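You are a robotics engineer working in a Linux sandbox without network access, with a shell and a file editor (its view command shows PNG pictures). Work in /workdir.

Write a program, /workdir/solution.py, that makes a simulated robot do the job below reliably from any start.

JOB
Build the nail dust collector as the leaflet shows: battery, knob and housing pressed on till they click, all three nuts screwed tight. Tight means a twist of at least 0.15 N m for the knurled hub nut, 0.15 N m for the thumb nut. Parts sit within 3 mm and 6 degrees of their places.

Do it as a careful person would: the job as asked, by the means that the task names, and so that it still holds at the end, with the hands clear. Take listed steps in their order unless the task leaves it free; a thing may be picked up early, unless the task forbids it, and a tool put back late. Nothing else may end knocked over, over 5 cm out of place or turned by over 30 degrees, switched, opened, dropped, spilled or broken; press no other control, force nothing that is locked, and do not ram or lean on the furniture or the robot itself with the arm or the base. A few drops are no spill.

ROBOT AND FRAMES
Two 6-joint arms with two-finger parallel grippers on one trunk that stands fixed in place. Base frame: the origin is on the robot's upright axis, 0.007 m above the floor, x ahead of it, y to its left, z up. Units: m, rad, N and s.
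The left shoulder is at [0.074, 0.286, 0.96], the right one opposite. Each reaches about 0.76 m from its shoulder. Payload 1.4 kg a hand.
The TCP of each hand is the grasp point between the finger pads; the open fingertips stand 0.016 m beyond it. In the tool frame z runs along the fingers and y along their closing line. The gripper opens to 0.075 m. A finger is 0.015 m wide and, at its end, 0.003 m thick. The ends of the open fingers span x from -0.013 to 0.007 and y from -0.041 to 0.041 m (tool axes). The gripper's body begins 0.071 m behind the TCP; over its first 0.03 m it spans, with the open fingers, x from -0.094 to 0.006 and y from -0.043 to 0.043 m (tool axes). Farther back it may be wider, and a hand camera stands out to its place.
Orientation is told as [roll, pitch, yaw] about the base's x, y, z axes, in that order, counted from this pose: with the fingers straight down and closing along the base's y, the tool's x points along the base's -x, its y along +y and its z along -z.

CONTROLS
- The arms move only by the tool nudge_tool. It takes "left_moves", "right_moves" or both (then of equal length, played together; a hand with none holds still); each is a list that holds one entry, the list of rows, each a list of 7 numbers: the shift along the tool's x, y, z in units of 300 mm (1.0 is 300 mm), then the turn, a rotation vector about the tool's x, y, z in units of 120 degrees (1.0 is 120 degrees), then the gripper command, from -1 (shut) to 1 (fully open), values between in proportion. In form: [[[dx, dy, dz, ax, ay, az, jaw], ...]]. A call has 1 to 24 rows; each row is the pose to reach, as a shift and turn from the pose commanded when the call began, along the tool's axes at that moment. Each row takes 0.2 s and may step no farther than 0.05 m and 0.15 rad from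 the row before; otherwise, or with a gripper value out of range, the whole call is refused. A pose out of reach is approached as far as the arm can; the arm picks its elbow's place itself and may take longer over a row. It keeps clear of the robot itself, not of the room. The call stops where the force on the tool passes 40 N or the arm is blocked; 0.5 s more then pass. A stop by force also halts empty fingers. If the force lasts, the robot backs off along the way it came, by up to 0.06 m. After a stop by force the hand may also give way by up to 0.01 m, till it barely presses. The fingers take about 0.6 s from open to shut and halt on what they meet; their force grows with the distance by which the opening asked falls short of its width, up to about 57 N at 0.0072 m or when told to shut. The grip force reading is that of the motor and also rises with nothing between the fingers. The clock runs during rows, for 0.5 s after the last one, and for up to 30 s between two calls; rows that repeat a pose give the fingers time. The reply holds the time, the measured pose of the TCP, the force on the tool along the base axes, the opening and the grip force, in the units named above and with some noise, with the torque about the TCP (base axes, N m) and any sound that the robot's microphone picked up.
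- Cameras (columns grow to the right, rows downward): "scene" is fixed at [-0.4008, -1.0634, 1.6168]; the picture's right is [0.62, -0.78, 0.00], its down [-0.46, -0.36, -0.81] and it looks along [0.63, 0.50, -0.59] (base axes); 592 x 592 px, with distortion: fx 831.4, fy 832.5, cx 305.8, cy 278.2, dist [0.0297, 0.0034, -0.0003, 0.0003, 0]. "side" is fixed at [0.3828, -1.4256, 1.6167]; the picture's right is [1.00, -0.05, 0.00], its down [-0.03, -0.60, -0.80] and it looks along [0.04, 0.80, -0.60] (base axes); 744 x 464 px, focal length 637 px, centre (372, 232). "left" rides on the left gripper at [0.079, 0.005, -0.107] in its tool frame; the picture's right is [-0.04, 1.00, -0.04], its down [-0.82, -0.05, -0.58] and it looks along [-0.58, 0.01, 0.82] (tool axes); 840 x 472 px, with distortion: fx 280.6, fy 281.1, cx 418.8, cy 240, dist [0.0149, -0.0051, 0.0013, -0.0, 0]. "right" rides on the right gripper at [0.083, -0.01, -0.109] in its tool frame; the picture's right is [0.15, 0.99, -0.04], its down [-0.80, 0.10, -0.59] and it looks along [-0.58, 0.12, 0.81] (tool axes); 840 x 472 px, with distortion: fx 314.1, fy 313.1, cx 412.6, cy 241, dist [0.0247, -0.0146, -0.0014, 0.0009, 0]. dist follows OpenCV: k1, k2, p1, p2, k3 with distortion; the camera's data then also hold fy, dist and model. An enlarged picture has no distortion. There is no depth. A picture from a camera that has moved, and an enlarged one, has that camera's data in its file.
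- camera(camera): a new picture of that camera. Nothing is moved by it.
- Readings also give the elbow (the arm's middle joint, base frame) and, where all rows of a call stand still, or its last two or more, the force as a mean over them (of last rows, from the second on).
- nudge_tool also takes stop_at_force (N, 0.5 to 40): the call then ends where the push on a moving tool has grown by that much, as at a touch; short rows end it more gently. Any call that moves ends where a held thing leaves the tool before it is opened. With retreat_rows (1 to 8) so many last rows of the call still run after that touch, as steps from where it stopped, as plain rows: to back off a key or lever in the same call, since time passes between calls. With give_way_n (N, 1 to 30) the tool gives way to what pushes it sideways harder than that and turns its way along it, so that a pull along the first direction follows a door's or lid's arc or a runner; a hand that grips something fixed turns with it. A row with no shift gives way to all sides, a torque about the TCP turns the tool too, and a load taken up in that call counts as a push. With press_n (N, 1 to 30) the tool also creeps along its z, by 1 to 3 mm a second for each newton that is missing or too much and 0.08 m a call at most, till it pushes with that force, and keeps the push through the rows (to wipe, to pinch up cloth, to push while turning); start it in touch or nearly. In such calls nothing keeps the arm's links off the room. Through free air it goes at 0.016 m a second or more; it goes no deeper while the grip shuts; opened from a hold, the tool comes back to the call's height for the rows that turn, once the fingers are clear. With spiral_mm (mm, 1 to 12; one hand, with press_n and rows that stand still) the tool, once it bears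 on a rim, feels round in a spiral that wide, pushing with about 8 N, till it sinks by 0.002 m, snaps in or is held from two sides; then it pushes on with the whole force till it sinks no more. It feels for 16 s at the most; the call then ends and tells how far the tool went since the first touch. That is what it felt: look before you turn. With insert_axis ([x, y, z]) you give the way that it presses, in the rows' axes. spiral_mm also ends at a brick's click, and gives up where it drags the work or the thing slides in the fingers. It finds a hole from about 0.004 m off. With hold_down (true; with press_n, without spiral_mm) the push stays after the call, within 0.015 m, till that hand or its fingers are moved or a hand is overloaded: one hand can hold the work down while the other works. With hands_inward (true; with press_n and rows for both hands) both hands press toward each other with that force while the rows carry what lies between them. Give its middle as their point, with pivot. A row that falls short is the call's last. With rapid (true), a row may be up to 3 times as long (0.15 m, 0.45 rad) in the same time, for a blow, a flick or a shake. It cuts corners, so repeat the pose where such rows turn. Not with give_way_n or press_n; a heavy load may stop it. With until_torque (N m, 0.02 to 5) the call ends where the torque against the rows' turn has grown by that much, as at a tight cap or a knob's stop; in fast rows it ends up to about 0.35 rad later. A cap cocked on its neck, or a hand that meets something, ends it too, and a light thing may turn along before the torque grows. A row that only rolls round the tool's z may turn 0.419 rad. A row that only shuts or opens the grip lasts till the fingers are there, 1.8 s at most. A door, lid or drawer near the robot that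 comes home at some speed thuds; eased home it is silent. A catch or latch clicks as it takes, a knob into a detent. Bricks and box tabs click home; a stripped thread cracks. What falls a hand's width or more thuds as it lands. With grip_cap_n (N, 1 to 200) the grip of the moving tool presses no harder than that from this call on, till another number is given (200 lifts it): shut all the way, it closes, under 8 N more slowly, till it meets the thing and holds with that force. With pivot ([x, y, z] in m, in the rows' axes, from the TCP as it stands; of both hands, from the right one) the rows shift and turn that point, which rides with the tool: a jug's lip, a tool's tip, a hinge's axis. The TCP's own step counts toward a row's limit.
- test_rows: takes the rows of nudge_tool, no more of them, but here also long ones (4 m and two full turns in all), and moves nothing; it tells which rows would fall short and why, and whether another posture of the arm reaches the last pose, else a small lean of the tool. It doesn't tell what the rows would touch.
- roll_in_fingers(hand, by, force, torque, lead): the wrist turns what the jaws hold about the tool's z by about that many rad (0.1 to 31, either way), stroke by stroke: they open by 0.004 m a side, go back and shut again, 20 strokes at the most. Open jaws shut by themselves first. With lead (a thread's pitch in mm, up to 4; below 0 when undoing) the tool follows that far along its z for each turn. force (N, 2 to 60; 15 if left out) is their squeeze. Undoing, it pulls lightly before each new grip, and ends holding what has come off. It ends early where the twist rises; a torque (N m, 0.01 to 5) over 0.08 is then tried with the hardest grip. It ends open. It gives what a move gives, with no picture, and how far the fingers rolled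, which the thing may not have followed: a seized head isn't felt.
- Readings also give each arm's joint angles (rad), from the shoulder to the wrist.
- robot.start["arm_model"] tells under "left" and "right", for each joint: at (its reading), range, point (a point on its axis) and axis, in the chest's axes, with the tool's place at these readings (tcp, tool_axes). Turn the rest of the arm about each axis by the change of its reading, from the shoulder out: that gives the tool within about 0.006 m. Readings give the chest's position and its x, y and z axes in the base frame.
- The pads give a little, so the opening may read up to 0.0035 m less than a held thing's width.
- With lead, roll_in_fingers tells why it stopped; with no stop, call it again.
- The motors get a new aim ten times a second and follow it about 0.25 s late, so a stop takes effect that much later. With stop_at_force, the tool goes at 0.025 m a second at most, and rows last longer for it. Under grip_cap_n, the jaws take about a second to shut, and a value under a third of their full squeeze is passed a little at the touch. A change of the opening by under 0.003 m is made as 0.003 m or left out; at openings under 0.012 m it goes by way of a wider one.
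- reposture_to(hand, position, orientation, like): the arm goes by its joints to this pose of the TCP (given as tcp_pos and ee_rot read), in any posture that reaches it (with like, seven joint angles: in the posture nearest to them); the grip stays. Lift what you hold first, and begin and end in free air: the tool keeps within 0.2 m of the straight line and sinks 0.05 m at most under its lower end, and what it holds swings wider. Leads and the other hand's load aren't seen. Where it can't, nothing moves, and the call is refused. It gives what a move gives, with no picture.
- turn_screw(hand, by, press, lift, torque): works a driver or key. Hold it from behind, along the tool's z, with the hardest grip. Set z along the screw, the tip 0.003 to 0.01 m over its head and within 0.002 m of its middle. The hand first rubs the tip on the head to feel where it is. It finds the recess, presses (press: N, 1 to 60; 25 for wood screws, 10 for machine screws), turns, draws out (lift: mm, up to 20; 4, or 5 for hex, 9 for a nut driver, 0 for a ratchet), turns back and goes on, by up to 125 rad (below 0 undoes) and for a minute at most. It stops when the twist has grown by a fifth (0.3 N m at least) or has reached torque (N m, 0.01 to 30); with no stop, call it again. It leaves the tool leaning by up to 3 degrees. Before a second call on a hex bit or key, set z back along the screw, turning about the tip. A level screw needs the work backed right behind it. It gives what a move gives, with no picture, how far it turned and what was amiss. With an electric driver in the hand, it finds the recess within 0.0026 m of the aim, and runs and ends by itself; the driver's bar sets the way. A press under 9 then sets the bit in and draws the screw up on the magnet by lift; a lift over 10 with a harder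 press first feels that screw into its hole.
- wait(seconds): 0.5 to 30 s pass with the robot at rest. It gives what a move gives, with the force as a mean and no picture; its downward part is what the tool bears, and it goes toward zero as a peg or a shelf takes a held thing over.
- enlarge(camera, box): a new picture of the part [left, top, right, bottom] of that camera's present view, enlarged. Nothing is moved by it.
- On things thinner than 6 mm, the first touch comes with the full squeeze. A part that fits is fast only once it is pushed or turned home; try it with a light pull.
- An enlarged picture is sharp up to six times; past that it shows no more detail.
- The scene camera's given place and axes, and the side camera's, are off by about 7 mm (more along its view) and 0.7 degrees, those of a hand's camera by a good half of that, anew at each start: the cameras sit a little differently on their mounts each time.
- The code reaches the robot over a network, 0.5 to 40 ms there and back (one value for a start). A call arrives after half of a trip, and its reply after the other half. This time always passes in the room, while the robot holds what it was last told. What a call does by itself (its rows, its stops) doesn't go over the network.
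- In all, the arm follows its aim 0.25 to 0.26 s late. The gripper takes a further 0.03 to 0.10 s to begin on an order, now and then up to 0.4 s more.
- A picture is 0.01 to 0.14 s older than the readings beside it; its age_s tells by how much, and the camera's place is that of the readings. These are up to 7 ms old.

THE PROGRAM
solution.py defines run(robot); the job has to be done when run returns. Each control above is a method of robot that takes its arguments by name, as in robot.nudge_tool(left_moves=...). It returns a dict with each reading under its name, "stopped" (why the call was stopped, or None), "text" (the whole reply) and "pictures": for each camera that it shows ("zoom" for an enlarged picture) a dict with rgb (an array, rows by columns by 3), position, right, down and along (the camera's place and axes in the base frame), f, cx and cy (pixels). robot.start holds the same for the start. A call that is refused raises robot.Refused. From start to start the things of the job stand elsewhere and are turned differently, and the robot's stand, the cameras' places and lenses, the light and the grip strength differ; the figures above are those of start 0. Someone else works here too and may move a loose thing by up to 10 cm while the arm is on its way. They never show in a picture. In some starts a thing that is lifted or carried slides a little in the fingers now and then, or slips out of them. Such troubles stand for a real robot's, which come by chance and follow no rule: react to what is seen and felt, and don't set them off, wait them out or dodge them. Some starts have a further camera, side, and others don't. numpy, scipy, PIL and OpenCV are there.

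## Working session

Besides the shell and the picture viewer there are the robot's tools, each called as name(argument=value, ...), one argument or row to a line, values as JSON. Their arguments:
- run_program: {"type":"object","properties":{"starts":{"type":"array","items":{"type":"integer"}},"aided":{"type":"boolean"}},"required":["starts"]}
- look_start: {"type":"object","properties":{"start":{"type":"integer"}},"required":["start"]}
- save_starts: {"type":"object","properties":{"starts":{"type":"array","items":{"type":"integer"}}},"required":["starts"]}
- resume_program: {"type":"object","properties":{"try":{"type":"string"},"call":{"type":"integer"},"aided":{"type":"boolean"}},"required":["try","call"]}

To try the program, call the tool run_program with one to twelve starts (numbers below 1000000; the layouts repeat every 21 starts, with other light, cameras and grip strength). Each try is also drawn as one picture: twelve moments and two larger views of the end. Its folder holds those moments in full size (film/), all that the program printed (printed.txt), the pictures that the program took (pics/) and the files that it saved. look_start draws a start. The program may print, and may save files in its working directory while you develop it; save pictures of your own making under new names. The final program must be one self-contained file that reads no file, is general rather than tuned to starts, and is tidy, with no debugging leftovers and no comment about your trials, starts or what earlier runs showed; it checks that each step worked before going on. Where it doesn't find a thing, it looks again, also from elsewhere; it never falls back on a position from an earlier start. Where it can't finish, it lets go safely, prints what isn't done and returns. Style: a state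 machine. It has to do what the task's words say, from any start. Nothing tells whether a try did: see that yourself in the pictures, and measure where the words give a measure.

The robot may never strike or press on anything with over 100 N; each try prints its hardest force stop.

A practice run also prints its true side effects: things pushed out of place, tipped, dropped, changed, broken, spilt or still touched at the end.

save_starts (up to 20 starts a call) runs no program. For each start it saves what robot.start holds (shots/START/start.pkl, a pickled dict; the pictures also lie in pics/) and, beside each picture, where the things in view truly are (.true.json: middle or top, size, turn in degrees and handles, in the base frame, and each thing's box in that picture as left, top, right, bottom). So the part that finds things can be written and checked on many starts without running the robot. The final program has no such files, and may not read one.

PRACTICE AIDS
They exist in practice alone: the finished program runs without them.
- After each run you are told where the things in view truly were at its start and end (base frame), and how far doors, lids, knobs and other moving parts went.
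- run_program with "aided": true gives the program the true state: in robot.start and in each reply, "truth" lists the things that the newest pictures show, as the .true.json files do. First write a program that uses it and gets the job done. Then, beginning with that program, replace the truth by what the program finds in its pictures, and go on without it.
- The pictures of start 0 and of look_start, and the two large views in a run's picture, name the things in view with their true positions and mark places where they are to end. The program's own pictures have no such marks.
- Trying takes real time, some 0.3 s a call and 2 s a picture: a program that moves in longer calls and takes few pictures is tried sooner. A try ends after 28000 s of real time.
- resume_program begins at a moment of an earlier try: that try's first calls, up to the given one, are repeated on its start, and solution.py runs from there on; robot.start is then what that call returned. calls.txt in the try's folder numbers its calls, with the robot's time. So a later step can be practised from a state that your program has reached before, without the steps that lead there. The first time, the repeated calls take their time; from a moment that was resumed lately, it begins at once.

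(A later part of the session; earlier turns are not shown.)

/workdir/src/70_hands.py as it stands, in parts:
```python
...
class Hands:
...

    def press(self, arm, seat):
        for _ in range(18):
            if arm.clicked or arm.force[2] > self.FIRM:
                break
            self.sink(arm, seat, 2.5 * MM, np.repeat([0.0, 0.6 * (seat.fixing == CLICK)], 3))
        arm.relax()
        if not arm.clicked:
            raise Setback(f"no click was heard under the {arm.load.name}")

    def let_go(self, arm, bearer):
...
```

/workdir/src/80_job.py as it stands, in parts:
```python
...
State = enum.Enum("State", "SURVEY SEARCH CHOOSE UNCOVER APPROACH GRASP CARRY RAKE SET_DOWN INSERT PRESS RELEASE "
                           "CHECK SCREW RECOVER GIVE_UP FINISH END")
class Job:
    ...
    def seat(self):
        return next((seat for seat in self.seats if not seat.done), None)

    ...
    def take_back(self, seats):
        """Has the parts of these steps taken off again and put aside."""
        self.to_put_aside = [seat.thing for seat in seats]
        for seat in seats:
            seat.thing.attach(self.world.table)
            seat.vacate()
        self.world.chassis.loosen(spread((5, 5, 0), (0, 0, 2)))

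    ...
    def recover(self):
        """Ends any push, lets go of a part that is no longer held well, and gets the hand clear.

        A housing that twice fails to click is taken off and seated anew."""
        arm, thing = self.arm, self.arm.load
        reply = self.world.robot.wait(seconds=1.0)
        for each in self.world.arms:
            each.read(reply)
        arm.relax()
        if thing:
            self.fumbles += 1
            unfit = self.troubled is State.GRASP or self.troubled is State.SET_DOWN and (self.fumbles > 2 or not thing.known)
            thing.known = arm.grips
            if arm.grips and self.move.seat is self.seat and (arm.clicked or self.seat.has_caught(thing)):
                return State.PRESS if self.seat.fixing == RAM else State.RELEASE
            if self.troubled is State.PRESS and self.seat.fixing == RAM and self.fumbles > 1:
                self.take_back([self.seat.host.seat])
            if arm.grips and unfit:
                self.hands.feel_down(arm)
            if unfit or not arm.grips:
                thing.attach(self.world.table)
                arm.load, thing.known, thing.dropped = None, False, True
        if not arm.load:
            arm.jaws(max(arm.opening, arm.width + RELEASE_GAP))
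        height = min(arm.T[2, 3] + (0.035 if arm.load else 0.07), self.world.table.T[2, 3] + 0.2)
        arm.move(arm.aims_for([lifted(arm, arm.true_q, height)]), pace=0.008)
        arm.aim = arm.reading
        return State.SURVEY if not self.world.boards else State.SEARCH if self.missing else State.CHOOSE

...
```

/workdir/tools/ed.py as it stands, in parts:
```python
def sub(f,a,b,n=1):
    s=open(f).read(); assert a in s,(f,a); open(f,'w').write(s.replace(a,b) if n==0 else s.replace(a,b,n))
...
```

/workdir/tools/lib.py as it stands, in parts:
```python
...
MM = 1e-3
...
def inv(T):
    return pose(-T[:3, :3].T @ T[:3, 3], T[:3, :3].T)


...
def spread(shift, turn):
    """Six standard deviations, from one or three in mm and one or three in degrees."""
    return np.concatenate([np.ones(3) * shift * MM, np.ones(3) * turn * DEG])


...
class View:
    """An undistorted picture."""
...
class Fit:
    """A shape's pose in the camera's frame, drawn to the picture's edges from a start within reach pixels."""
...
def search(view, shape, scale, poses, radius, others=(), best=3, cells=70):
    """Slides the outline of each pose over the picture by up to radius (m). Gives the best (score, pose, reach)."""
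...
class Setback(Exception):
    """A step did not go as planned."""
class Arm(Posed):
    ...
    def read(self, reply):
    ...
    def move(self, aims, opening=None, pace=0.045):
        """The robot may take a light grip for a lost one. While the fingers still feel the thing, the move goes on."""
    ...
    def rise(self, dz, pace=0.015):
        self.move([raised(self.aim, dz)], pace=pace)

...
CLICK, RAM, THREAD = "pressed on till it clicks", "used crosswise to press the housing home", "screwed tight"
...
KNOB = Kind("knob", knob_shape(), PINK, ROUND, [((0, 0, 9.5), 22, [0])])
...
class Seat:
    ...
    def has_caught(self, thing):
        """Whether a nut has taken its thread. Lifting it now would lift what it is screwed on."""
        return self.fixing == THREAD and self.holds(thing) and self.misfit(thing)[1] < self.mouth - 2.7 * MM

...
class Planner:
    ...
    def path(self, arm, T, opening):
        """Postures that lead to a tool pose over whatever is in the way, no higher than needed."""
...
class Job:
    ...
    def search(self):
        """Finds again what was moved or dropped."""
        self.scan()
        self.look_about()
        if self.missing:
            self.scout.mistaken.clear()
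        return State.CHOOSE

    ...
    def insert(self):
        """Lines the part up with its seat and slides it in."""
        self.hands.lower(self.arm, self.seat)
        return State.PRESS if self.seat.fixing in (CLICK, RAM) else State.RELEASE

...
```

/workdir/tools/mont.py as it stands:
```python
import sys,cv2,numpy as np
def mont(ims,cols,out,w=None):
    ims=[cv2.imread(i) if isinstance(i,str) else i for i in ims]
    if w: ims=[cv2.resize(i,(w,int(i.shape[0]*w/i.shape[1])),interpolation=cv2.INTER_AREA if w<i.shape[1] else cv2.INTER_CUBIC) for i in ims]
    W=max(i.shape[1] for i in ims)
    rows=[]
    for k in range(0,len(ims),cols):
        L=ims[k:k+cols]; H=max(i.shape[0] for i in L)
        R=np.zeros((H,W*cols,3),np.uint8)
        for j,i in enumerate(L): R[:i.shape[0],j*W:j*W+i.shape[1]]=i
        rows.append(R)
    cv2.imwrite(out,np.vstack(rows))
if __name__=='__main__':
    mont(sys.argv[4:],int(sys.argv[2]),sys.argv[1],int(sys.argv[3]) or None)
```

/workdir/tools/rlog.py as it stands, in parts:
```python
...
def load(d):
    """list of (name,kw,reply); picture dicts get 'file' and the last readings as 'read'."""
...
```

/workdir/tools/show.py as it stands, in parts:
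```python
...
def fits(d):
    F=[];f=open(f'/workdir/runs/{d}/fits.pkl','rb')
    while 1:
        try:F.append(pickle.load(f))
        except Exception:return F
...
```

View /tmp/m.png

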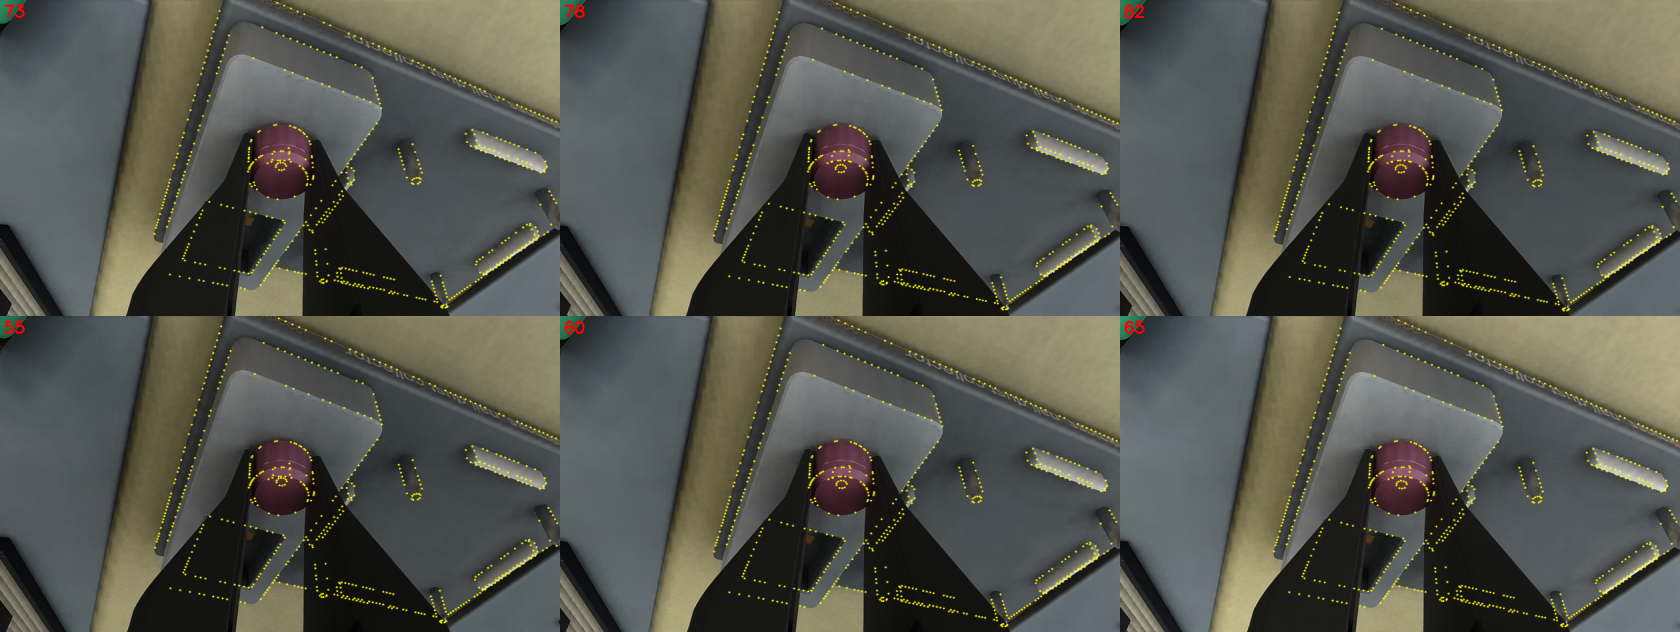

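```bash
cd /workdir && cat > /tmp/kn.py <<'E'
import glob,re,sys; sys.path.insert(0,'/workdir/tools')
import rlog,numpy as np
name,key={'k':('knob','speed knob'),'b':('battery','battery pack')}[sys.argv[1]]
for d in sorted(glob.glob('/workdir/runs/0[34][0-9]_start*/my.txt')):
    T=open(d).read(); a=re.search(r'\[(\d+) .*STATE insert '+name,T); b=re.search(r'\[(\d+) .*STATE check '+name,T)
    if not(a and b): continue
    L=rlog.load(d[:-7]); row=[]; t={}
    for i in range(int(a[1]),int(b[1])+1):
        n,kw,r=L[i]
        for x in r.get('truth') or []: t[x['name']]=x
        if n!='enlarge':
            h='left' if 'left_moves' in kw else 'right'; F=r[h+'_contact_force'][2]; sn='*' if r.get('heard') else ''
        elif key in t:
            row.append(((t[key]['centre'][2]-t['collector chassis']['centre'][2])*1e3,F,sn))
    z=row[-1][0]
    print(d[14:26],' '.join('%.0f/%.0f%s'%(a-z,F,s) for a,F,s in row if a-z<7))
E
python /tmp/kn.py k
```

```text
034_start253 4/-2 3/0 1/4 1/4 1/12 1/14 0/15* 0/-0
034_start256 4/-0 2/0 1/4 1/8 1/12 0/14* 0/-1
034_start260 5/1 3/1 2/2 1/8 1/10 0/14* 0/-1
034_start261 4/0 2/0 1/1 1/4 1/6 0/11* 0/-0
034_start263 4/-0 2/-0 1/5 1/8 1/12 0/14* 0/-0
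034_start265 4/1 2/2 1/4 1/8 1/12 0/17* 0/-1
034_start266 4/1 2/4 2/4 1/9 1/9 0/11* 0/-1
034_start267 6/1 3/0 2/0 1/1 1/5 1/9 0/12* 0/-1
034_start269 6/0 2/-0 2/1 1/4 1/8 1/10 0/14 0/15* 0/-0
034_start270 6/0 2/0 1/1 1/4 1/8 0/12 0/14 0/17* 0/-1
034_start271 4/1 2/1 1/8 0/7* 0/-1
034_start272 5/-1 2/1 1/4 1/10 0/9* 0/-1
035_start272 4/0 1/1 1/3 1/7 0/9* 0/-0
035_start282 5/0 2/0 1/3 1/5 1/7 1/10 0/12 0/14* 0/-1
035_start287 6/0 4/0 2/3 2/2 1/8 0/6* 0/0
035_start288 4/-0 2/0 1/6 1/7 0/8* 0/-1
035_start291 6/1 3/1 1/3 1/6 1/11 1/12 0/15 0/19* 0/0
035_start293 4/0 2/0 1/4 1/9 1/10 0/14* 0/-1
038_start315 5/-0 3/0 1/2 1/6 1/10 0/14* 0/-0
038_start324 4/0 2/1 1/1 1/5 1/9 0/10 0/13 0/14* 0/0
038_start325 4/1 1/0 1/4 1/10 0/13* 0/-0
038_start326 6/0 4/1 2/1 1/9 1/9 1/14 0/17* 0/-1
038_start327 5/-0 3/-0 1/4 1/7 1/10 0/12* 0/-0
038_start328 4/0 3/-0 1/2 1/6 1/10 0/11* 0/-0
038_start329 4/0 4/1 2/1 2/3 1/8 1/11 0/10* 0/-1
038_start330 2/0 1/0 1/4 1/8 0/8* 0/-0
038_start331 4/1 1/2 1/6 1/12 0/18* 0/-1
038_start332 3/0 1/1 1/5 1/9 0/13 0/13* 0/-1
038_start336 6/0 3/1 2/0 1/8 1/8 0/13* 0/-2
038_start342 6/1 5/1 1/1 1/4 1/7 0/11* 0/-1
040_start335 5/0 3/1 1/5 1/8 1/8 1/11 1/14 0/18* 0/-1
040_start339 5/0 2/1 1/1 1/7 1/10 0/12* 0/-1
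040_start357 6/0 2/1 1/4 1/11 0/12* 0/-0
042_start346 6/0 4/0 1/5 1/6 1/10 0/14* 0/-0
042_start347 6/0 2/-1 1/4 1/8 1/12 0/14 0/18 0/23 0/26 0/29 0/30 0/31 6/-0 4/-0 1/3 1/5 1/11 0/12 0/15 0/20 0/24 0/29 0/30 0/31 0/-1
042_start348 6/2 3/0 1/1 1/5 1/10 1/12 0/17* 0/-1
042_start349 5/1 1/3 1/6 1/11 0/13* 0/-1
042_start350 4/1 2/4 1/7 1/7 1/10 1/13 0/15* 0/-1
042_start351 1/2 1/5 1/7 1/6 1/13 0/14* 0/-2
042_start352 5/1 1/1 1/9 1/13 0/15 0/20* 0/-1
042_start353 4/0 1/2 1/3 1/5 0/12 0/14 0/16* 0/0
042_start354 4/0 2/-1 1/1 1/4 1/8 1/10 0/12* 0/-1
042_start355 4/-0 2/0 1/1 1/6 1/10 0/14* 0/-0
042_start356 4/-0 3/0 1/4 1/6 1/7 1/12 0/15* 0/-1
042_start358 5/2 1/1 1/6 1/8 1/13 0/16* 0/-0
```

```bash
cd /workdir && export OMP_NUM_THREADS=1; cat > /tmp/kn2.py <<'E'
import sys,re,pickle; sys.path.insert(0,'/workdir/tools')
import rlog,numpy as np,cv2
from lib import *
np.set_printoptions(precision=2,suppress=True,linewidth=200)
for d in sys.argv[1:]:
    T=open(f'/workdir/runs/{d}/my.txt').read(); a=int(re.search(r'\[(\d+) .*STATE insert knob',T)[1]); b=int(re.search(r'\[(\d+) .*STATE check knob',T)[1])
    L=rlog.load(d); F={}; f=open(f'/workdir/runs/{d}/fits.pkl','rb')
    while 1:
        try: x=pickle.load(f); F[x[0],x[1]]=x
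        except Exception: break
    p=0; print(d)
    for i,(n,kw,r) in enumerate(L[:b+1]):
        if i and r['pictures']: p+=1
        if n!='enlarge' and i: h='left' if 'left_moves' in kw else 'right'; Fz=r[h+'_contact_force']; sn=r.get('heard')
        if i>a and n=='enlarge':
            z=r['pictures']['zoom']; v=View(dict(z,rgb=cv2.imread(z['file'])[...,::-1]))
            c=F[p,'chassis']; k=F[p,'knob']
            kf=Fit(v,KNOB.shape,k[2],k[3],k[3],np.diag(spread((1,1,0.02),0.03)**2),[],4)
            q=(inv(c[3])@kf.T)[:3,3]*1e3-np.array([68.2,-36,34])*c[2]
            if q[2]<6: print(i,'knob in chassis',q,'in cam',(kf.T-k[3])[:3,3]*1e3,Fz,sn or '')
E
python /tmp/kn2.py 042_start347 042_start352 042_start348
```

```text
042_start347
104 knob in chassis [-0.05  0.56  3.97] in cam [-0.01 -0.04  0.  ] [0.9, 0.9, 0.3] 
106 knob in chassis [-0.1   0.61  0.11] in cam [-0.02 -0.04  0.  ] [1.7, 1.3, -0.9] 
108 knob in chassis [-0.13  0.67 -0.31] in cam [-0.02 -0.04  0.  ] [-1.1, -1.0, 3.5] 
110 knob in chassis [-0.12  0.7  -0.43] in cam [-0.02 -0.04  0.  ] [-0.8, -0.5, 7.6] 
112 knob in chassis [-0.18  0.81 -0.58] in cam [-0.02 -0.04  0.  ] [-1.3, 0.9, 11.5] 
114 knob in chassis [-0.2   0.7  -1.47] in cam [-0.04 -0.07  0.  ] [0.8, 1.2, 14.2] 
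116 knob in chassis [-0.2   0.7  -1.49] in cam [-0.04 -0.07  0.  ] [1.4, 0.0, 17.7] 
118 knob in chassis [-0.21  0.71 -1.52] in cam [-0.03 -0.07  0.  ] [-1.3, -1.3, 22.7] 
120 knob in chassis [-0.19  0.72 -1.54] in cam [-0.05 -0.07  0.  ] [-2.7, -0.8, 25.8] 
122 knob in chassis [-0.21  0.74 -1.59] in cam [-0.04 -0.07  0.  ] [-1.6, -1.4, 29.3] 
124 knob in chassis [-0.21  0.78 -1.69] in cam [-0.03 -0.05  0.  ] [-1.8, -0.9, 30.0] 
126 knob in chassis [-0.24  0.81 -1.73] in cam [-0.04 -0.07  0.  ] [-1.1, -0.4, 31.1] 
142 knob in chassis [-0.04  0.75  4.13] in cam [ 0.01 -0.04  0.  ] [0.8, 0.2, -0.3] 
144 knob in chassis [-0.05  0.62  2.45] in cam [-0.   -0.04  0.  ] [-0.7, -0.2, -0.5] 
146 knob in chassis [-0.08  0.61 -0.27] in cam [-0.01 -0.03  0.  ] [-0.1, -0.6, 2.9] 
148 knob in chassis [-0.1   0.6  -0.37] in cam [-0.01 -0.03  0.  ] [0.2, 0.3, 4.7] 
150 knob in chassis [-0.16  0.65 -0.64] in cam [-0.01 -0.04  0.  ] [1.7, 0.7, 10.6] 
152 knob in chassis [-0.2   0.71 -1.48] in cam [-0.03 -0.07  0.  ] [-1.9, -0.2, 11.7] 
154 knob in chassis [-0.2   0.72 -1.5 ] in cam [-0.03 -0.07  0.  ] [-1.2, -1.0, 14.7] 
156 knob in chassis [-0.2   0.72 -1.53] in cam [-0.02 -0.07  0.  ] [-0.4, -0.2, 19.6] 
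158 knob in chassis [-0.21  0.72 -1.54] in cam [-0.02 -0.07  0.  ] [-0.6, -0.1, 23.8] 
160 knob in chassis [-0.19  0.7  -1.66] in cam [-0.01 -0.07  0.  ] [-1.5, -1.0, 29.3] 
162 knob in chassis [-0.21  0.74 -1.66] in cam [-0.02 -0.07  0.  ] [-0.4, -0.3, 30.1] 
164 knob in chassis [-0.2   0.75 -1.69] in cam [-0.01 -0.07  0.  ] [-0.3, -1.0, 31.2] 
171 knob in chassis [-0.07  0.05 -0.66] in cam [ 0. -0.  0.] [1.6, -0.3, -0.7] 
042_start352
80 knob in chassis [0.13 1.2  5.57] in cam [0.08 0.03 0.  ] [0.2, -0.2, 0.1] 
82 knob in chassis [0.02 1.15 3.89] in cam [0.08 0.02 0.  ] [0.0, 0.3, 0.7] 
84 knob in chassis [-0.18  1.07  0.32] in cam [0.11 0.03 0.  ] [0.9, 0.3, 0.9] 
86 knob in chassis [-0.09  1.47 -0.27] in cam [0.09 0.03 0.  ] [-3.2, 1.4, 8.9] 
88 knob in chassis [-0.06  1.48 -0.34] in cam [0.08 0.04 0.  ] [-5.4, 0.0, 12.7] 
90 knob in chassis [-0.05  1.48 -0.47] in cam [0.08 0.04 0.  ] [-6.0, 1.0, 15.1] 
92 knob in chassis [-0.21  1.81 -1.21] in cam [0.05 0.03 0.  ] [-7.3, 0.8, 19.9] snap
98 knob in chassis [ 0.06  0.2  -0.74] in cam [ 0. -0.  0.] [0.0, 1.0, -1.1] 
042_start348
63 knob in chassis [0.13 0.39 5.05] in cam [ 0.09 -0.01  0.  ] [-1.2, 1.4, 1.8] 
65 knob in chassis [0.13 0.39 1.62] in cam [ 0.08 -0.01  0.  ] [0.9, 0.1, 0.1] 
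67 knob in chassis [0.12 0.42 0.1 ] in cam [0.06 0.01 0.  ] [-0.3, 1.3, 1.2] 
69 knob in chassis [ 0.14  0.46 -0.07] in cam [0.04 0.01 0.  ] [-1.9, 1.8, 5.2] 
71 knob in chassis [ 0.16  0.46 -0.2 ] in cam [0.04 0.   0.  ] [-2.2, 1.2, 9.9] 
73 knob in chassis [ 0.16  0.49 -0.38] in cam [0.05 0.01 0.  ] [-0.8, 0.6, 12.2] 
75 knob in chassis [-0.05  0.36 -1.19] in cam [0.03 0.01 0.  ] [0.3, -0.1, 16.9] snap
81 knob in chassis [ 0.04 -0.12 -0.38] in cam [ 0. -0. -0.] [0.1, -0.1, -0.7] 
```

```bash
cd /workdir && export OMP_NUM_THREADS=1 && cat > /tmp/e4.py <<'E'
import sys; sys.path.insert(0,'/workdir/tools')
from ed import *
f='/workdir/src/70_hands.py'
sub(f,'''    def press(self, arm, seat):
''','''    def press(self, arm, seat):
        """Pushes till a click is heard. A part that may have shot past its catch is eased back through it."""
''')
sub(f,'''        if not arm.clicked:
            raise Setback(f"no click was heard under the {arm.load.name}")
''','''        for _ in range(16):
            if arm.clicked:
                return
            arm.rise(0.7 * MM)
        raise Setback(f"no click was heard under the {arm.load.name}")
''')
f='/workdir/src/80_job.py'
sub(f,'''        arm, thing = self.arm, self.arm.load
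        reply =''','''        arm, thing, seat = self.arm, self.arm.load, self.seat
        caught = thing and seat.has_caught(thing)
        reply =''')
sub(f,'''            if arm.grips and self.move.seat is self.seat and (arm.clicked or self.seat.has_caught(thing)):
                return State.PRESS if self.seat.fixing == RAM else State.RELEASE
            if self.troubled is State.PRESS and self.seat.fixing == RAM and self.fumbles > 1:
                self.take_back([self.seat.host.seat])
''','''            if arm.grips and self.move.seat is seat and (arm.clicked or caught):
                return State.PRESS if seat.fixing == RAM else State.RELEASE
            if self.troubled is State.PRESS and seat.fixing == RAM and self.fumbles > 1:
                self.take_back([seat.host.seat])
''')
E
python /tmp/e4.py && ./b; grep -h "SETBACK" runs/042_start{346,348,350,351,352,353,354,355,356}/my.txt | cut -c1-120; for s in 348 352 354; do n=$(grep -n "INJECTED" runs/042_start$s/my.txt | head -1 | cut -d: -f1); sed -n "$n,$((n+14))p" runs/042_start$s/my.txt | cut -c1-150; done
```

```text
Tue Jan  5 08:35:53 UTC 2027
[96 p54 96s] SETBACK approach no way to go on with this part
[774 p279 939s] SETBACK press INJECTED no click
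[790 p285 954s] SETBACK press INJECTED no click
[294 p130 306s] SETBACK approach the damper is not where it was expected
[342 p146 360s] SETBACK approach the damper is not where it was expected
[658 p257 764s] SETBACK INJECTED shift
[92 p56 90s] SETBACK set_down the battery has turned between the fingers
[735 p263 888s] SETBACK press INJECTED no click
[753 p270 908s] SETBACK press INJECTED no click
[223 p106 213s] SETBACK grasp the hand did not get to the damper
[234 p109 229s] SETBACK grasp the hand did not get to the damper
[407 p175 412s] SETBACK insert INJECTED after thread
[719 p266 810s] SETBACK insert INJECTED after thread
[885 p301 1071s] SETBACK insert INJECTED after thread
[651 p230 833s] SETBACK INJECTED shift
[53 p43 47s] SETBACK approach the knob is not where it was expected
[76 p58 72s] SETBACK approach the knob is not where it was expected
[99 p73 96s] SETBACK approach the knob is not where it was expected
[163 p123 152s] SETBACK uncover no knob is in sight and in reach
[246 p166 227s] SETBACK INJECTED as held
[364 p207 367s] SETBACK carry the left arm was stopped: stopped in row 12 (left hand): the held thing left the tool; the
[625 p227 742s] SETBACK INJECTED shift
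[100 p62 100s] SETBACK INJECTED as held
[125 p69 136s] SETBACK carry the right arm was stopped: stopped in row 4 (right hand): the held thing left the tool; the
[346 p156 370s] SETBACK approach the damper is not where it was expected
[367 p165 395s] SETBACK INJECTED as held
[368 p165 397s] SETBACK carry the right arm was stopped: stopped in row 8 (right hand): the held thing left the tool; th
[435 p194 464s] SETBACK insert the damper has turned between the fingers
[748 p291 891s] SETBACK carry the right arm was stopped: stopped in row 8 (right hand): the held thing left the tool; th
[792 p312 943s] SETBACK carry the right arm was stopped: stopped in row 18 (right hand): the held thing left the tool; t
[117 p71 100s] SETBACK set_down the battery has turned between the fingers
[688 p248 824s] SETBACK set_down the housing is not where it was expected
[833 p308 976s] SETBACK grasp the right arm was stopped: stopped in row 3 (right hand): the held thing left the tool; th
[658 p257 764s] SETBACK INJECTED shift
[659 p258 764s]     sight r hub nut ok 0.68 sh 1.00 su 12 [-6.9 -3.   0.1  1.6 -9.9 12.3] err [-1.8  8.7  0.3] tilt 2/0
[659 p258 764s]     sight r chassis ok 0.64 sh 0.41 su 2 [ -0.7   0.4   0.6  -3.5   2.2 -15.8] err [-0.9  7.7  0.1] tilt 0/0
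[659 p258 764s]     held housing ok 0.73/0.73 err [-1.2  7.6  0.4] tilt 0/0
[659 p258 764s]    fit [ 5.7 -5.9 25.  -3.4  7.4 -8.3] lag [-1.7  4.   3.7] F [-0.8 -0.1 -0.2]
[660 p258 765s]      mv r 3 F [2.6, -1.2, -2.2] M [-0.06, 0.09, -0.02] w 7.4 59.3 z 0.8364
[661 p259 765s]     sight r hub nut ok 0.69 sh 1.00 su 4 [-2.1  0.5 -0.2 -1.5 -4.1  2.5] err [-0.1  8.4  0.2] tilt 2/0
[661 p259 765s]     sight r chassis ok 0.62 sh 0.38 su 1 [-0.2 -0.1  0.1  1.8  0.5  0.8] err [0.2 7.7 0. ] tilt 0/0
[661 p259 765s]     held housing ok 0.72/0.73 err [-0.2  8.4  1. ] tilt 0/0
[661 p259 765s]    fit [-3.3 -0.8 19.6  4.7  5.  -1.5] lag [0.2 3.7 3.9] F [ 2.6 -1.2 -2.2]
[662 p259 767s]      mv r 3 F [-0.2, -0.6, -1.5] M [-0.05, 0.07, 0.05] w 7.4 58.8 z 0.831
[663 p260 767s]     sight r hub nut ok 0.68 sh 1.00 su 1 [-0.2 -0.4  0.1  0.4  0.6  1. ] err [0.4 8.4 0.1] tilt 2/0
[663 p260 767s]     sight r chassis ok 0.63 sh 0.37 su 1 [-0.1  0.1  0.2  0.   0.4 -0.6] err [0.6 7.6 0. ] tilt 0/0
[663 p260 767s]     held housing ok 0.73/0.73 err [0.5 8.1 1.1] tilt 1/1
[663 p260 767s]    fit [  0.7   1.8  14.6  -2.2 -11.    6.5] lag [0.3 2.2 1.7] F [-0.2 -0.6 -1.5]
[651 p230 833s] SETBACK INJECTED shift
[652 p231 833s]     sight r hub nut ok 0.69 sh 0.91 su 18 [ 9.3  1.6  0.5 -0.  12.9 -3.3] err [ 6.7 -3.2 -4.6] tilt 1/0
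[652 p231 833s]     sight r chassis ok 0.57 sh 0.41 su 3 [ -0.6  -0.6  -0.3   2.3  -3.2 -10.1] err [ 6.  -3.4 -4.8] tilt 0/0
[652 p231 833s]     sight r housing ok 0.78 sh 0.69 su 3 [ 4.  -0.   2.2  0.4 63.5 -0.4] err [ 4.9 -4.2 -2.6] tilt 3/3
[652 p231 833s]     held housing ok 0.19/0.78 err [ 4.9 -4.2 -2.6] tilt 3/3
[652 p231 833s]    fit [ -3.5  -6.5  27.9  -2.1  48.9 -16.7] lag [ 0.6  3.3 -0.5] F [ 0.2  0.1 -0.3]
[653 p231 835s]      mv r 4 F [0.4, 0.0, -1.7] M [-0.06, 0.11, 0.0] w 7.4 49.4 z 0.8288
[654 p232 835s]     sight r hub nut ok 0.69 sh 0.92 su 2 [ 2.2  0.4  0.1 -1.1  5.7 -2.2] err [ 5.6 -2.8 -4.8] tilt 1/0
[654 p232 835s]     sight r chassis ok 0.53 sh 0.34 su 8 [-0.  -0.8 -0.5  2.9 -2.2 -3.7] err [ 4.8 -3.3 -4.8] tilt 0/0
[654 p232 835s]     held housing ok 0.74/0.78 err [ 3.4 -3.9 -3. ] tilt 1/0
[654 p232 835s]    fit [-2.1  2.  17.4  4.8  9.1  5.4] lag [2.  2.3 1.5] F [ 0.4  0.  -1.7]
[655 p232 837s]      mv r 3 F [0.1, -0.2, -0.9] M [-0.06, 0.07, -0.02] w 7.4 50.1 z 0.8242
[656 p233 837s]     sight r hub nut ok 0.69 sh 0.92 su 1 [ 1.  -0.4  0.1 -0.2  2.7 -0. ] err [ 4.7 -2.9 -4.9] tilt 1/0
[656 p233 837s]     sight r chassis ok 0.49 sh 0.34 su 3 [-0.1 -0.4 -0.1  2.  -0.5  1.7] err [ 4.5 -3.4 -4.8] tilt 0/0
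[656 p233 837s]     held housing ok 0.73/0.78 err [ 3.1 -4.  -3.3] tilt 0/0
[625 p227 742s] SETBACK INJECTED shift
[626 p228 742s]     sight l hub nut ok 0.82 sh 0.37 su 11 [-4.6 -7.3 -0.8 11.  -7.5  1.2] err [ 2.4  8.4 -1.6] tilt 1/0
[626 p228 742s]     sight l chassis ok 0.61 sh 0.27 su 6 [-1.6 -0.6  1.4 -4.1 -1.6 -4.7] err [ 3.1  7.9 -2. ] tilt 0/0
[626 p228 742s]     held housing ok 0.74/0.77 err [ 4.2  7.3 -2.2] tilt 1/0
[626 p228 742s]    fit [-3.   2.1 25.4 10.3 15.6 -6.4] lag [-0.9 -8.1  3.2] F [ 0.6 -0.9 -1.7]
[627 p228 744s]      mv l 4 F [-1.5, 1.6, -0.8] M [0.08, 0.06, 0.0] w 7.4 50.7 z 0.8168
[628 p229 744s]     sight l hub nut ok 0.84 sh 0.79 su 5 [ 0.1 -3.1 -0.6  4.9 -2.5  1.9] err [ 3.6  6.3 -1.8] tilt 1/0
[628 p229 744s]     sight l chassis ok 0.56 sh 0.26 su 3 [-0.3 -0.2  0.5 -0.5  1.8  0.2] err [ 4.   6.4 -2. ] tilt 0/0
[628 p229 744s]     held housing ok 0.76/0.77 err [ 4.1  6.3 -2. ] tilt 0/1
[628 p229 744s]    fit [ 1.1  1.2 11.7 -0.3 -8.9  3.7] lag [-1.  -7.3  3.9] F [-1.5  1.6 -0.8]
[629 p229 746s]      mv l 3 F [-1.4, 1.5, -1.5] M [0.07, 0.05, -0.03] w 7.4 51.2 z 0.8179
[630 p230 746s]     sight l hub nut ok 0.83 sh 0.77 su 2 [-0.2 -0.8 -0.2  1.  -1.   0.6] err [ 4.5  5.5 -1.8] tilt 1/0
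[630 p230 746s]     sight l chassis ok 0.58 sh 0.26 su 0 [-0.  -0.1  0.1 -0.1  1.1 -0.3] err [ 4.3  5.9 -2. ] tilt 0/0
[630 p230 746s]     held housing ok 0.75/0.77 err [ 3.8  6.1 -1.7] tilt 0/1
[630 p230 746s]    fit [ 1.4  0.4 12.9 -0.7 -6.5  2.5] lag [-1.9 -7.1  2.7] F [-1.4  1.5 -1.5]
```

```bash
cd /workdir && export OMP_NUM_THREADS=1; cat src/57_scout.py; grep -n "knob" runs/042_start353/my.txt | sed -n 1,60p | cut -c1-150
```

```text
# ---------------------------------------------------------------- finding things

class Scout:
    """Searches whole pictures for the things whose places are not known, and maps the table."""
    CELL = 2 * MM
    GROUND = np.stack(np.meshgrid(np.arange(0.1, 0.9, CELL), np.arange(-0.9, 0.6, CELL), 0.0, indexing="ij"), -1)[:, :, 0]

    def __init__(self, world):
        self.world, self.mistaken = world, []

    def overhead(self, camera, view, height, unmasked=()):
        """A view laid onto a plane over the table: the cells' places and colours, and which show nothing known."""
        bare = np.ones(view.rgb.shape[:2], np.uint8)
        for shape, scale, T in self.world.occluders(camera, [*self.world.boards, *unmasked]):
            for *_, corners in shape.solids:
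                corners = apply(T, corners * MM * scale)
                if corners[:, 2].min() > 0.02:
                    cv2.fillConvexPoly(bare, cv2.convexHull(np.rint(view.project(corners)).astype(np.int32)), 0)
        places = self.GROUND + UP * (self.world.table.T[2, 3] + height)
        uv = view.project(apply(inv(camera.T), places)).astype(np.float32)
        return places, view.colours(uv, 0.7), cv2.remap(cv2.erode(bare, np.ones((5, 5))), uv, None, cv2.INTER_NEAREST) > 0

    def clues(self, camera, view, kind):
        """Places where the view shows a blot of a kind's colour and size, the likeliest first."""
        world, height = self.world, kind.shape.middle[2] + Board.THICKNESS / 2
        perches = [thing for thing in world.things
                   if world.boards and thing.scaled and kind.colour not in thing.shape.materials]
        places, colours, bare = self.overhead(camera, view, height, perches)
        suits = likeness(colours, kind.colour)[0] * bare
        if not kind.small:
            light = np.log(colours.mean(-1) + 12)
            suits *= ramp(cv2.morphologyEx(light, cv2.MORPH_GRADIENT, np.ones((3, 3))), 0.05, 0.2)
        size = kind.shape.extent / self.CELL
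        stride = max(1, int(size / 5))
        blots = cv2.blur(cv2.blur(suits, (int(0.7 * size) | 1,) * 2), (int(0.7 * size) | 1,) * 2)[::stride, ::stride]
        peaks = np.argwhere((blots == ndimage.maximum_filter(blots, 7)) & (blots > 0.03))
        ring = np.array([rot_z(a)[:2, 0] for a in np.arange(12) * math.pi / 6]) * 1.6 * size / stride
        around = ndimage.map_coordinates(blots, (peaks[:, None] + ring).transpose(2, 0, 1), order=1, mode="nearest")
        strength = blots[tuple(peaks.T)] - np.sort(around, 1)[:, -3 if kind.small else -5]
        found = []
        for k in np.argsort(-strength):
            place = places[tuple(peaks[k] * stride)]
            if (strength[k] > (0.1 if kind.small else 0.02) and all(norm(place - p) > kind.shape.extent / 2 for p in found)
                    and min(norm((place - arm.base)[:2]) for arm in world.arms) < 0.8 + kind.shape.extent):
                found.append(place)
        eye, lift = camera.T[:3, 3], UP * kind.shape.middle[2]
        others = [thing for thing in world.things + world.boards if thing not in perches]
        return [world.cast(eye - lift, place[None] - lift, others)[0] + lift for place in found[:kind.count + 4]]

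    def guesses(self, camera, view, thing, place, radius, best=1):
        """The poses near a place, in the camera's frame, that suit a view best."""
        back, known = inv(camera.T), sum(other.known for other in self.world.things)
        unsure = thing.kind.turns == ROUND or thing.dropped and best > 1 or known < 2
        depths = (1.0, 0.925, 1.075) if unsure else (1.0,)
        poses = [pose(apply(back, place) * depth, back[:3, :3] @ R) @ pose(-thing.shape.middle * thing.scale)
                 for depth in depths for R in thing.kind.attitudes(thing.dropped)]
        return search(view, thing.shape, thing.scale, poses, radius, self.others(camera, thing), best)

    def others(self, camera, thing):
        return self.world.occluders(camera, self.world.boards + [thing])

    def examine(self, camera, thing, place, radius=0.012, least_share=0.6):
        """Takes a close picture of a place, and enters the thing if it is there."""
        world, shape, others = self.world, thing.shape, self.others(camera, thing)
        view = world.snap(camera, place[None], 1.3 * shape.extent + radius)
        if not view:
            return False

        def fitted(T, reach):
            return Fit(view, shape, thing.scale, T, T, np.diag(spread(20, 6) ** 2), others, reach)

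        def middle(fit):
            return apply(camera.T @ fit.T, shape.middle * thing.scale)

        def merit(fit):
            upright = abs((camera.T @ fit.T)[2, 2]) > math.cos(12 * DEG)
            return fit.score * min(1.0, fit.share / (0.8 if thing.kind.small else 0.6)) + 0.05 * upright

        guesses = self.guesses(camera, view, thing, place, radius, 7 if thing.kind.small or thing.dropped else 3)
        fits = [fitted(T, reach) for _, T, reach in guesses]
        if thing.known:
            fits.append(fitted(thing.seen_from(camera), 12.0))
        fits += [fitted(fit.T @ change, 8.0) for fit in fits for change in thing.kind.lookalikes]
        near = radius + 0.3 * shape.extent + 0.01 + 0.12 * norm(place - camera.T[:3, 3])
        fit = max((fit for fit in fits if norm(middle(fit) - place) < near), key=merit, default=None)
        least_score = 0.8 if thing.kind is LEAFLET else 0.58 if thing.kind.turns == ROUND else 0.52
        least_share *= 1.0 if shape is thing.kind.shape else 0.3
        if fit is None or fit.score < least_score or fit.share < least_share or not self.vacant(middle(fit), thing):
            return False
        length, breadth = np.linalg.svd(fit.outline.uv - fit.outline.uv.mean(0), compute_uv=False)
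        if breadth < 0.1 * length:  # A sheet seen edge on would match any straight edge.
            return False
        if fit.score < 0.8 and any(kind is thing.kind and norm(spot - middle(fit)) < 0.025 for kind, spot in self.mistaken):
            return False
        thing.shape = thing.kind.shape
        thing.put(camera, camera.T @ fit.T, spread(50, 10))
        world.accept(camera, thing, fit)
        world.rest(thing)
        thing.known, thing.dropped = True, False
        return True

    def leads(self, views, thing):
        """Cameras and places that are worth a close picture, the most promising first."""
        clues = [(rank, camera, place) for camera, view in views.items()
                 for rank, place in enumerate(self.clues(camera, view, thing.kind))]
        doubtful = []
        for _, camera, place in sorted(clues, key=lambda clue: clue[0] + 2 * norm(clue[2] - clue[1].T[:3, 3])):
            if self.vacant(place, thing):
                for score, T, _ in self.guesses(camera, views[camera], thing, place, 0.6 * thing.shape.extent):
                    lead = camera, apply(camera.T @ T, thing.shape.middle * thing.scale)
                    if score > (0.62 if thing.kind.small else 0.45):
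                        yield lead
                    elif score > 0.25:
                        doubtful.append((score, lead))
        for _, lead in sorted(doubtful, key=lambda item: -item[0])[:thing.kind.count + 2]:
            if self.vacant(lead[1], thing):
                yield lead

    def vacant(self, place, thing):
        return all(norm((other.middle - place)[:2]) > (0.01 if thing.known else 0.02)
                   for other in self.world.all(thing.kind) if other.known and other is not thing)

    def scan(self, cameras):
        world = self.world
        views = {camera: world.picture(camera) for camera in cameras}
        for kind in sorted(KIT, key=lambda kind: not all(thing.known for thing in world.all(kind))):
            missing = [thing for thing in world.all(kind) if not thing.known]
            for camera, place in self.leads(views, missing[0]) if missing else ():
                if self.examine(camera, missing[-1], place) and missing.pop() and not missing:
                    break
            if not kind.small and kind is not LEAFLET and not missing and not world.boards:
                for camera, view in views.items():
                    world.sight(camera, view, world.all(kind)[0])
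        return views

    def votes(self, views, among):
        """For each cell, how many views show board there, how many the table top and how many something else."""
        votes = np.zeros((3, *among.shape), np.float32)
        for camera, view in views.items():
            _, colours, bare = self.overhead(camera, view, Board.THICKNESS)
            r, g, b = np.moveaxis(np.log(colours + 12), -1, 0)
            shade = np.stack([r - b, g - (r + b) / 2, 0.3 * g], -1)
            samples = shade[bare & (among > 0)]
            if len(samples) > 5000:
                samples = samples[np.argsort(samples[:, 0])]
                cool, warm = np.median(samples[:len(samples) // 3], 0), np.median(samples[-len(samples) // 5:], 0)
                board, top = (np.linalg.norm(shade - c, axis=-1) < norm(warm - cool) / 2 for c in (cool, warm))
                votes += np.array([board, top, ~board & ~top]) * bare * (1.0 if camera.parent else 0.5)
        return votes

    def map_table(self, views):
        """Enters the two boards, which lie among the parts."""
        world, cells = self.world, self.GROUND[..., :2]
        middles = np.array([thing.middle[:2] for thing in world.things if thing.known and thing.scaled])
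        among = np.zeros(cells.shape[:2], np.uint8)
        cv2.fillConvexPoly(among, cv2.convexHull(((middles - cells[0, 0]) / self.CELL)[:, ::-1].astype(np.int32)), 1)
        board, top, other = self.votes(views, among)
        evidence = board - top - 0.3 * other

        def square(p, points):
            local = np.abs((points - p[:2]) @ rot_z(p[2] * 7)[:2, :2])
            return ramp(p[3] / 2 - np.maximum(local[..., 0], local[..., 1]), -self.CELL, self.CELL)

        for _ in range(2):
            trusted = np.where(among, evidence, np.minimum(evidence, 0))
            start = cells[among > 0][cv2.blur(trusted, (int(0.27 / self.CELL),) * 2)[among > 0].argmax()]
            near = np.linalg.norm(cells - start, axis=-1) < 0.26
            points, values, p = cells[near], evidence[near], np.array([*start, 0.0, 0.29])
            for _ in range(2):
                options = dict(initial_simplex=p + 0.015 * np.eye(5, 4), xatol=2e-4, fatol=3)
                p = optimize.minimize(lambda p: -values @ square(p, points) + ((p[3] - 0.29) / MM) ** 2 / 5, p,
                                      method="Nelder-Mead", options=options).x
            world.boards.append(Board(world.belief, p[3]))
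            landmark = min((thing for thing in world.things if thing.known and not thing.kind.small),
                           key=lambda thing: norm(thing.middle[:2] - p[:2]))
            world.boards[-1].lay(world.table, landmark, pose((*p[:2], 0), rot_z(p[2] * 7)))
            evidence = evidence - 9 * square(p, cells)
1:[0 p0 0s] STATE survey knob
37:[18 p16 4s]     exam scene knob NO 0.35 sh 0.71 [641.2 427.3 701.7] 
38:[19 p17 4s]     exam left knob NO 0.31 sh 0.71 [767.3 333.5 723. ] 
39:[20 p18 4s]     exam right knob NO 0.48 sh 0.90 [ 384.5 -174.3  731.3] 
79:[43 p36 34s]     exam right knob ok 0.63 sh 0.95 [ 373.7 -177.4  721.2] err [  9.4  10.1 -34.6] tilt 27/0
106:[49 p40 42s] STATE choose knob scale 0.950 cpu 23 real 96
107:[49 p40 42s] STATE approach knob knob right cost 1.7 seat r 0.33 tilt 34 w 21
109:[51 p41 47s]     exam right knob NO 0.53 sh 0.85 [ 364.4 -181.1  748.9] 
110:[52 p42 47s]     sight r knob NO 0.32 sh 0.95 su 4 [0. 0. 0. 0. 0. 0.] err [-2.6  4.9 -4.1] tilt 27/0
111:[53 p43 47s]     exam right knob NO 0.56 sh 0.85 [ 364.4 -181.1  748.9] 
112:[53 p43 47s] SETBACK approach the knob is not where it was expected
113:[53 p43 47s] STATE recover knob
118:[57 p43 54s] STATE search knob
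119:[62 p48 54s]     exam scene knob NO 0.40 sh 1.00 [632.5 440.  696.3] 
120:[63 p49 54s]     exam side knob NO 0.35 sh 0.72 [716.8 445.8 688. ] 
121:[64 p50 54s]     exam right knob NO 0.48 sh 0.92 [ 369.9 -170.8  735.4] 
124:[71 p55 63s]     exam right knob ok 0.64 sh 0.95 [ 374.5 -175.   722.3] err [ 3.   9.1 -5.8] tilt 27/0
125:[71 p55 63s] STATE choose knob scale 0.947 cpu 32 real 141
126:[71 p55 63s] STATE approach knob knob right cost 1.6 seat r 0.33 tilt 27 w 21
129:[74 p56 72s]     exam right knob NO 0.51 sh 0.86 [ 370.  -176.9  747.2] 
130:[75 p57 72s]     sight r knob NO 0.23 sh 0.94 su 3 [0. 0. 0. 0. 0. 0.] err [ 3.   9.1 -5.8] tilt 27/0
131:[76 p58 72s]     exam right knob NO 0.54 sh 0.86 [ 370.  -176.9  747.2] 
132:[76 p58 72s] SETBACK approach the knob is not where it was expected
133:[76 p58 72s] STATE recover knob
138:[80 p58 79s] STATE search knob
139:[85 p63 79s]     exam scene knob NO 0.36 sh 0.80 [628.6 438.3 694.6] 
140:[86 p64 79s]     exam side knob NO 0.37 sh 0.80 [712.5 443.5 686.2] 
141:[87 p65 79s]     exam right knob NO 0.51 sh 0.95 [ 367.1 -170.2  734.8] 
144:[94 p70 87s]     exam right knob ok 0.64 sh 0.95 [ 375.1 -173.4  721.5] err [ 3.3  9.7 -7.6] tilt 27/0
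145:[94 p70 87s] STATE choose knob scale 0.945 cpu 41 real 194
146:[94 p70 87s] STATE approach knob knob right cost 1.4 seat r 0.33 tilt 27 w 21
149:[97 p71 96s]     exam right knob NO 0.51 sh 0.86 [ 370.3 -176.3  745.4] 
150:[98 p72 96s]     sight r knob NO 0.29 sh 0.93 su 4 [0. 0. 0. 0. 0. 0.] err [ 3.3  9.7 -7.6] tilt 27/0
151:[99 p73 96s]     exam right knob NO 0.54 sh 0.86 [ 370.3 -176.3  745.4] 
152:[99 p73 96s] SETBACK approach the knob is not where it was expected
153:[99 p73 96s] STATE recover knob
158:[103 p73 103s] STATE search knob
159:[108 p78 103s]     exam right knob NO 0.50 sh 0.95 [ 366.3 -170.2  732.1] 
160:[109 p79 103s]     exam scene knob NO 0.36 sh 0.80 [626.6 438.2 692.9] 
161:[110 p80 103s]     exam side knob NO 0.40 sh 0.73 [714.7 444.3 686.4] 
164:[117 p85 112s]     exam right knob NO 0.64 sh 0.95 [ 375.5 -172.6  719.5] 
165:[118 p86 112s]     exam scene knob NO 0.33 sh 0.71 [649.6 358.1 752.1] 
166:[119 p87 112s]     exam left knob NO 0.57 sh 0.87 [ 374.  -217.6  719. ] 
167:[120 p88 112s]     exam side knob NO 0.52 sh 0.93 [ 376.  -135.5  681. ] 
170:[127 p93 120s]     exam right knob NO 0.55 sh 0.96 [ 374.7 -167.3  720.8] 
171:[128 p94 120s]     exam scene knob NO 0.39 sh 0.71 [636.3 449.1 692.8] 
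172:[129 p95 120s]     exam scene knob NO 0.32 sh 0.70 [662.2 490.5 691.1] 
175:[136 p100 128s]     exam scene knob NO 0.36 sh 0.73 [626.6 438.2 692.9] 
176:[137 p101 128s]     exam left knob NO 0.53 sh 0.86 [ 369.3 -217.7  717.7] 
177:[138 p102 128s]     exam side knob NO 0.54 sh 0.69 [ 376.  -135.5  681. ] 
180:[145 p107 137s]     exam right knob NO 0.77 sh 1.00 [ 370.4 -184.9  721.6] 
181:[146 p108 137s]     exam scene knob NO 0.35 sh 0.80 [626.3 437.7 692.8] 
182:[147 p109 137s]     exam side knob NO 0.35 sh 0.99 [710.3 443.4 684.4] 
184:[153 p114 144s]     exam scene knob NO 0.42 sh 0.72 [629.7 440.6 691.1] 
185:[154 p115 144s]     exam left knob NO 0.53 sh 0.85 [ 378.6 -216.5  717.5] 
186:[155 p116 144s]     exam right knob NO 0.27 sh 0.80 [668.  370.8 752.3] 
188:[161 p121 152s]     exam scene knob NO 0.39 sh 0.73 [626.6 438.2 692.9] 
189:[162 p122 152s]     exam right knob NO 0.50 sh 0.91 [ 383.8 -169.2  720.7] 
190:[163 p123 152s]     exam side knob NO 0.36 sh 0.99 [710.3 443.4 684.4] 
191:[163 p123 152s] STATE choose knob scale 0.945 cpu 73 real 333
```

```bash
cd /workdir && export OMP_NUM_THREADS=1; sed -n 191,260p runs/042_start353/my.txt | grep "knob" | cut -c1-140; python tools/show.py 042_start353 3 560 36 41 43 55 107 56; cp /tmp/m.png /tmp/m1.png; python tools/plain.py 042_353 3 560 41 43;  python - <<'E'
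import cv2,numpy as np
a=cv2.imread('/tmp/m1.png'); b=cv2.imread('/tmp/m.png'); print(a.shape,b.shape); cv2.imwrite('/tmp/m.png',np.vstack([a,b]))
E
```

```text
[163 p123 152s] STATE choose knob scale 0.945 cpu 73 real 333
[163 p123 152s] STATE uncover knob
[163 p123 152s] SETBACK uncover no knob is in sight and in reach
[163 p123 152s] STATE recover knob
[167 p123 160s] STATE search knob
[174 p130 160s]     exam scene knob NO 0.36 sh 1.00 [624.6 437.4 696.1] 
[175 p131 160s]     exam right knob NO 0.49 sh 0.91 [ 382.8 -168.9  724. ] 
[176 p132 160s]     exam side knob NO 0.36 sh 0.99 [712.8 445.4 688.2] 
[183 p137 168s]     exam right knob ok 0.63 sh 0.95 [ 372.5 -172.9  721.5] err [ 2.2 11.5 -6.5] tilt 26/0
[183 p137 168s] STATE choose knob scale 0.938 cpu 81 real 366
[183 p137 168s] STATE approach knob knob right cost 1.7 seat r 0.33 tilt 33 w 21
[186 p138 177s]     exam right knob NO 0.57 sh 0.86 [ 369.2 -174.5  746.5] 
[187 p139 177s]     sight r knob NO 0.27 sh 0.98 su 3 [0. 0. 0. 0. 0. 0.] err [ 2.2 11.5 -6.5] tilt 26/0
[188 p140 177s]     exam right knob ok 0.60 sh 0.86 [ 369.2 -174.5  746.5] err [-6.5  7.1 -3.1] tilt 0/0
[190 p141 180s]     sight r knob NO 0.44 sh 0.88 su 2 [0. 0. 0. 0. 0. 0.] err [-6.5  7.1 -3.1] tilt 0/0
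[191 p142 180s]     exam right knob ok 0.59 sh 0.90 [ 360.5 -178.9  749.9] err [-5.1  6.4 -2.1] tilt 0/0
[191 p142 180s] STATE grasp knob
[193 p143 182s]     sight r knob ok 0.50 sh 0.85 su 2 [ 0.7  0.8 -1.2  0.6  3.  12.6] err [-5.3  6.9 -1. ] tilt 0/0
[197 p144 185s]     sight r knob ok 0.70 sh 0.61 su 0 [ 0.5  0.1 -0.  -4.2  7.1  0.6] err [-5.2  6.5 -0.3] tilt 1/0
[197 p144 185s] STATE carry knob knob right cost 0.9 seat r 0.33 tilt 7 w 19
[198 p144 187s] STATE insert knob
[199 p145 187s]     held knob ok 0.79/0.70 err [-5.4  7.2 -2.6] tilt 1/0
[201 p146 189s]     held knob ok 0.83/0.70 err [-4.6  8.1 -2.3] tilt 0/1
[203 p147 190s]     held knob ok 0.85/0.70 err [-4.6  8.1 -2.7] tilt 0/1
[205 p148 192s]     held knob ok 0.87/0.70 err [-4.3  8.2 -3.3] tilt 0/1
[207 p149 193s]     held knob ok 0.86/0.70 err [-4.1  8.2 -3.5] tilt 0/1
[209 p150 194s]     held knob ok 0.86/0.70 err [-4.9  7.9 -2.5] tilt 0/1
[211 p151 195s]     held knob ok 0.84/0.70 err [-4.7  7.9 -3.2] tilt 0/1
[213 p152 197s]     held knob ok 0.83/0.70 err [-4.9  7.7 -3.4] tilt 0/1
3
(632, 1680, 3) (560, 1680, 3)
```

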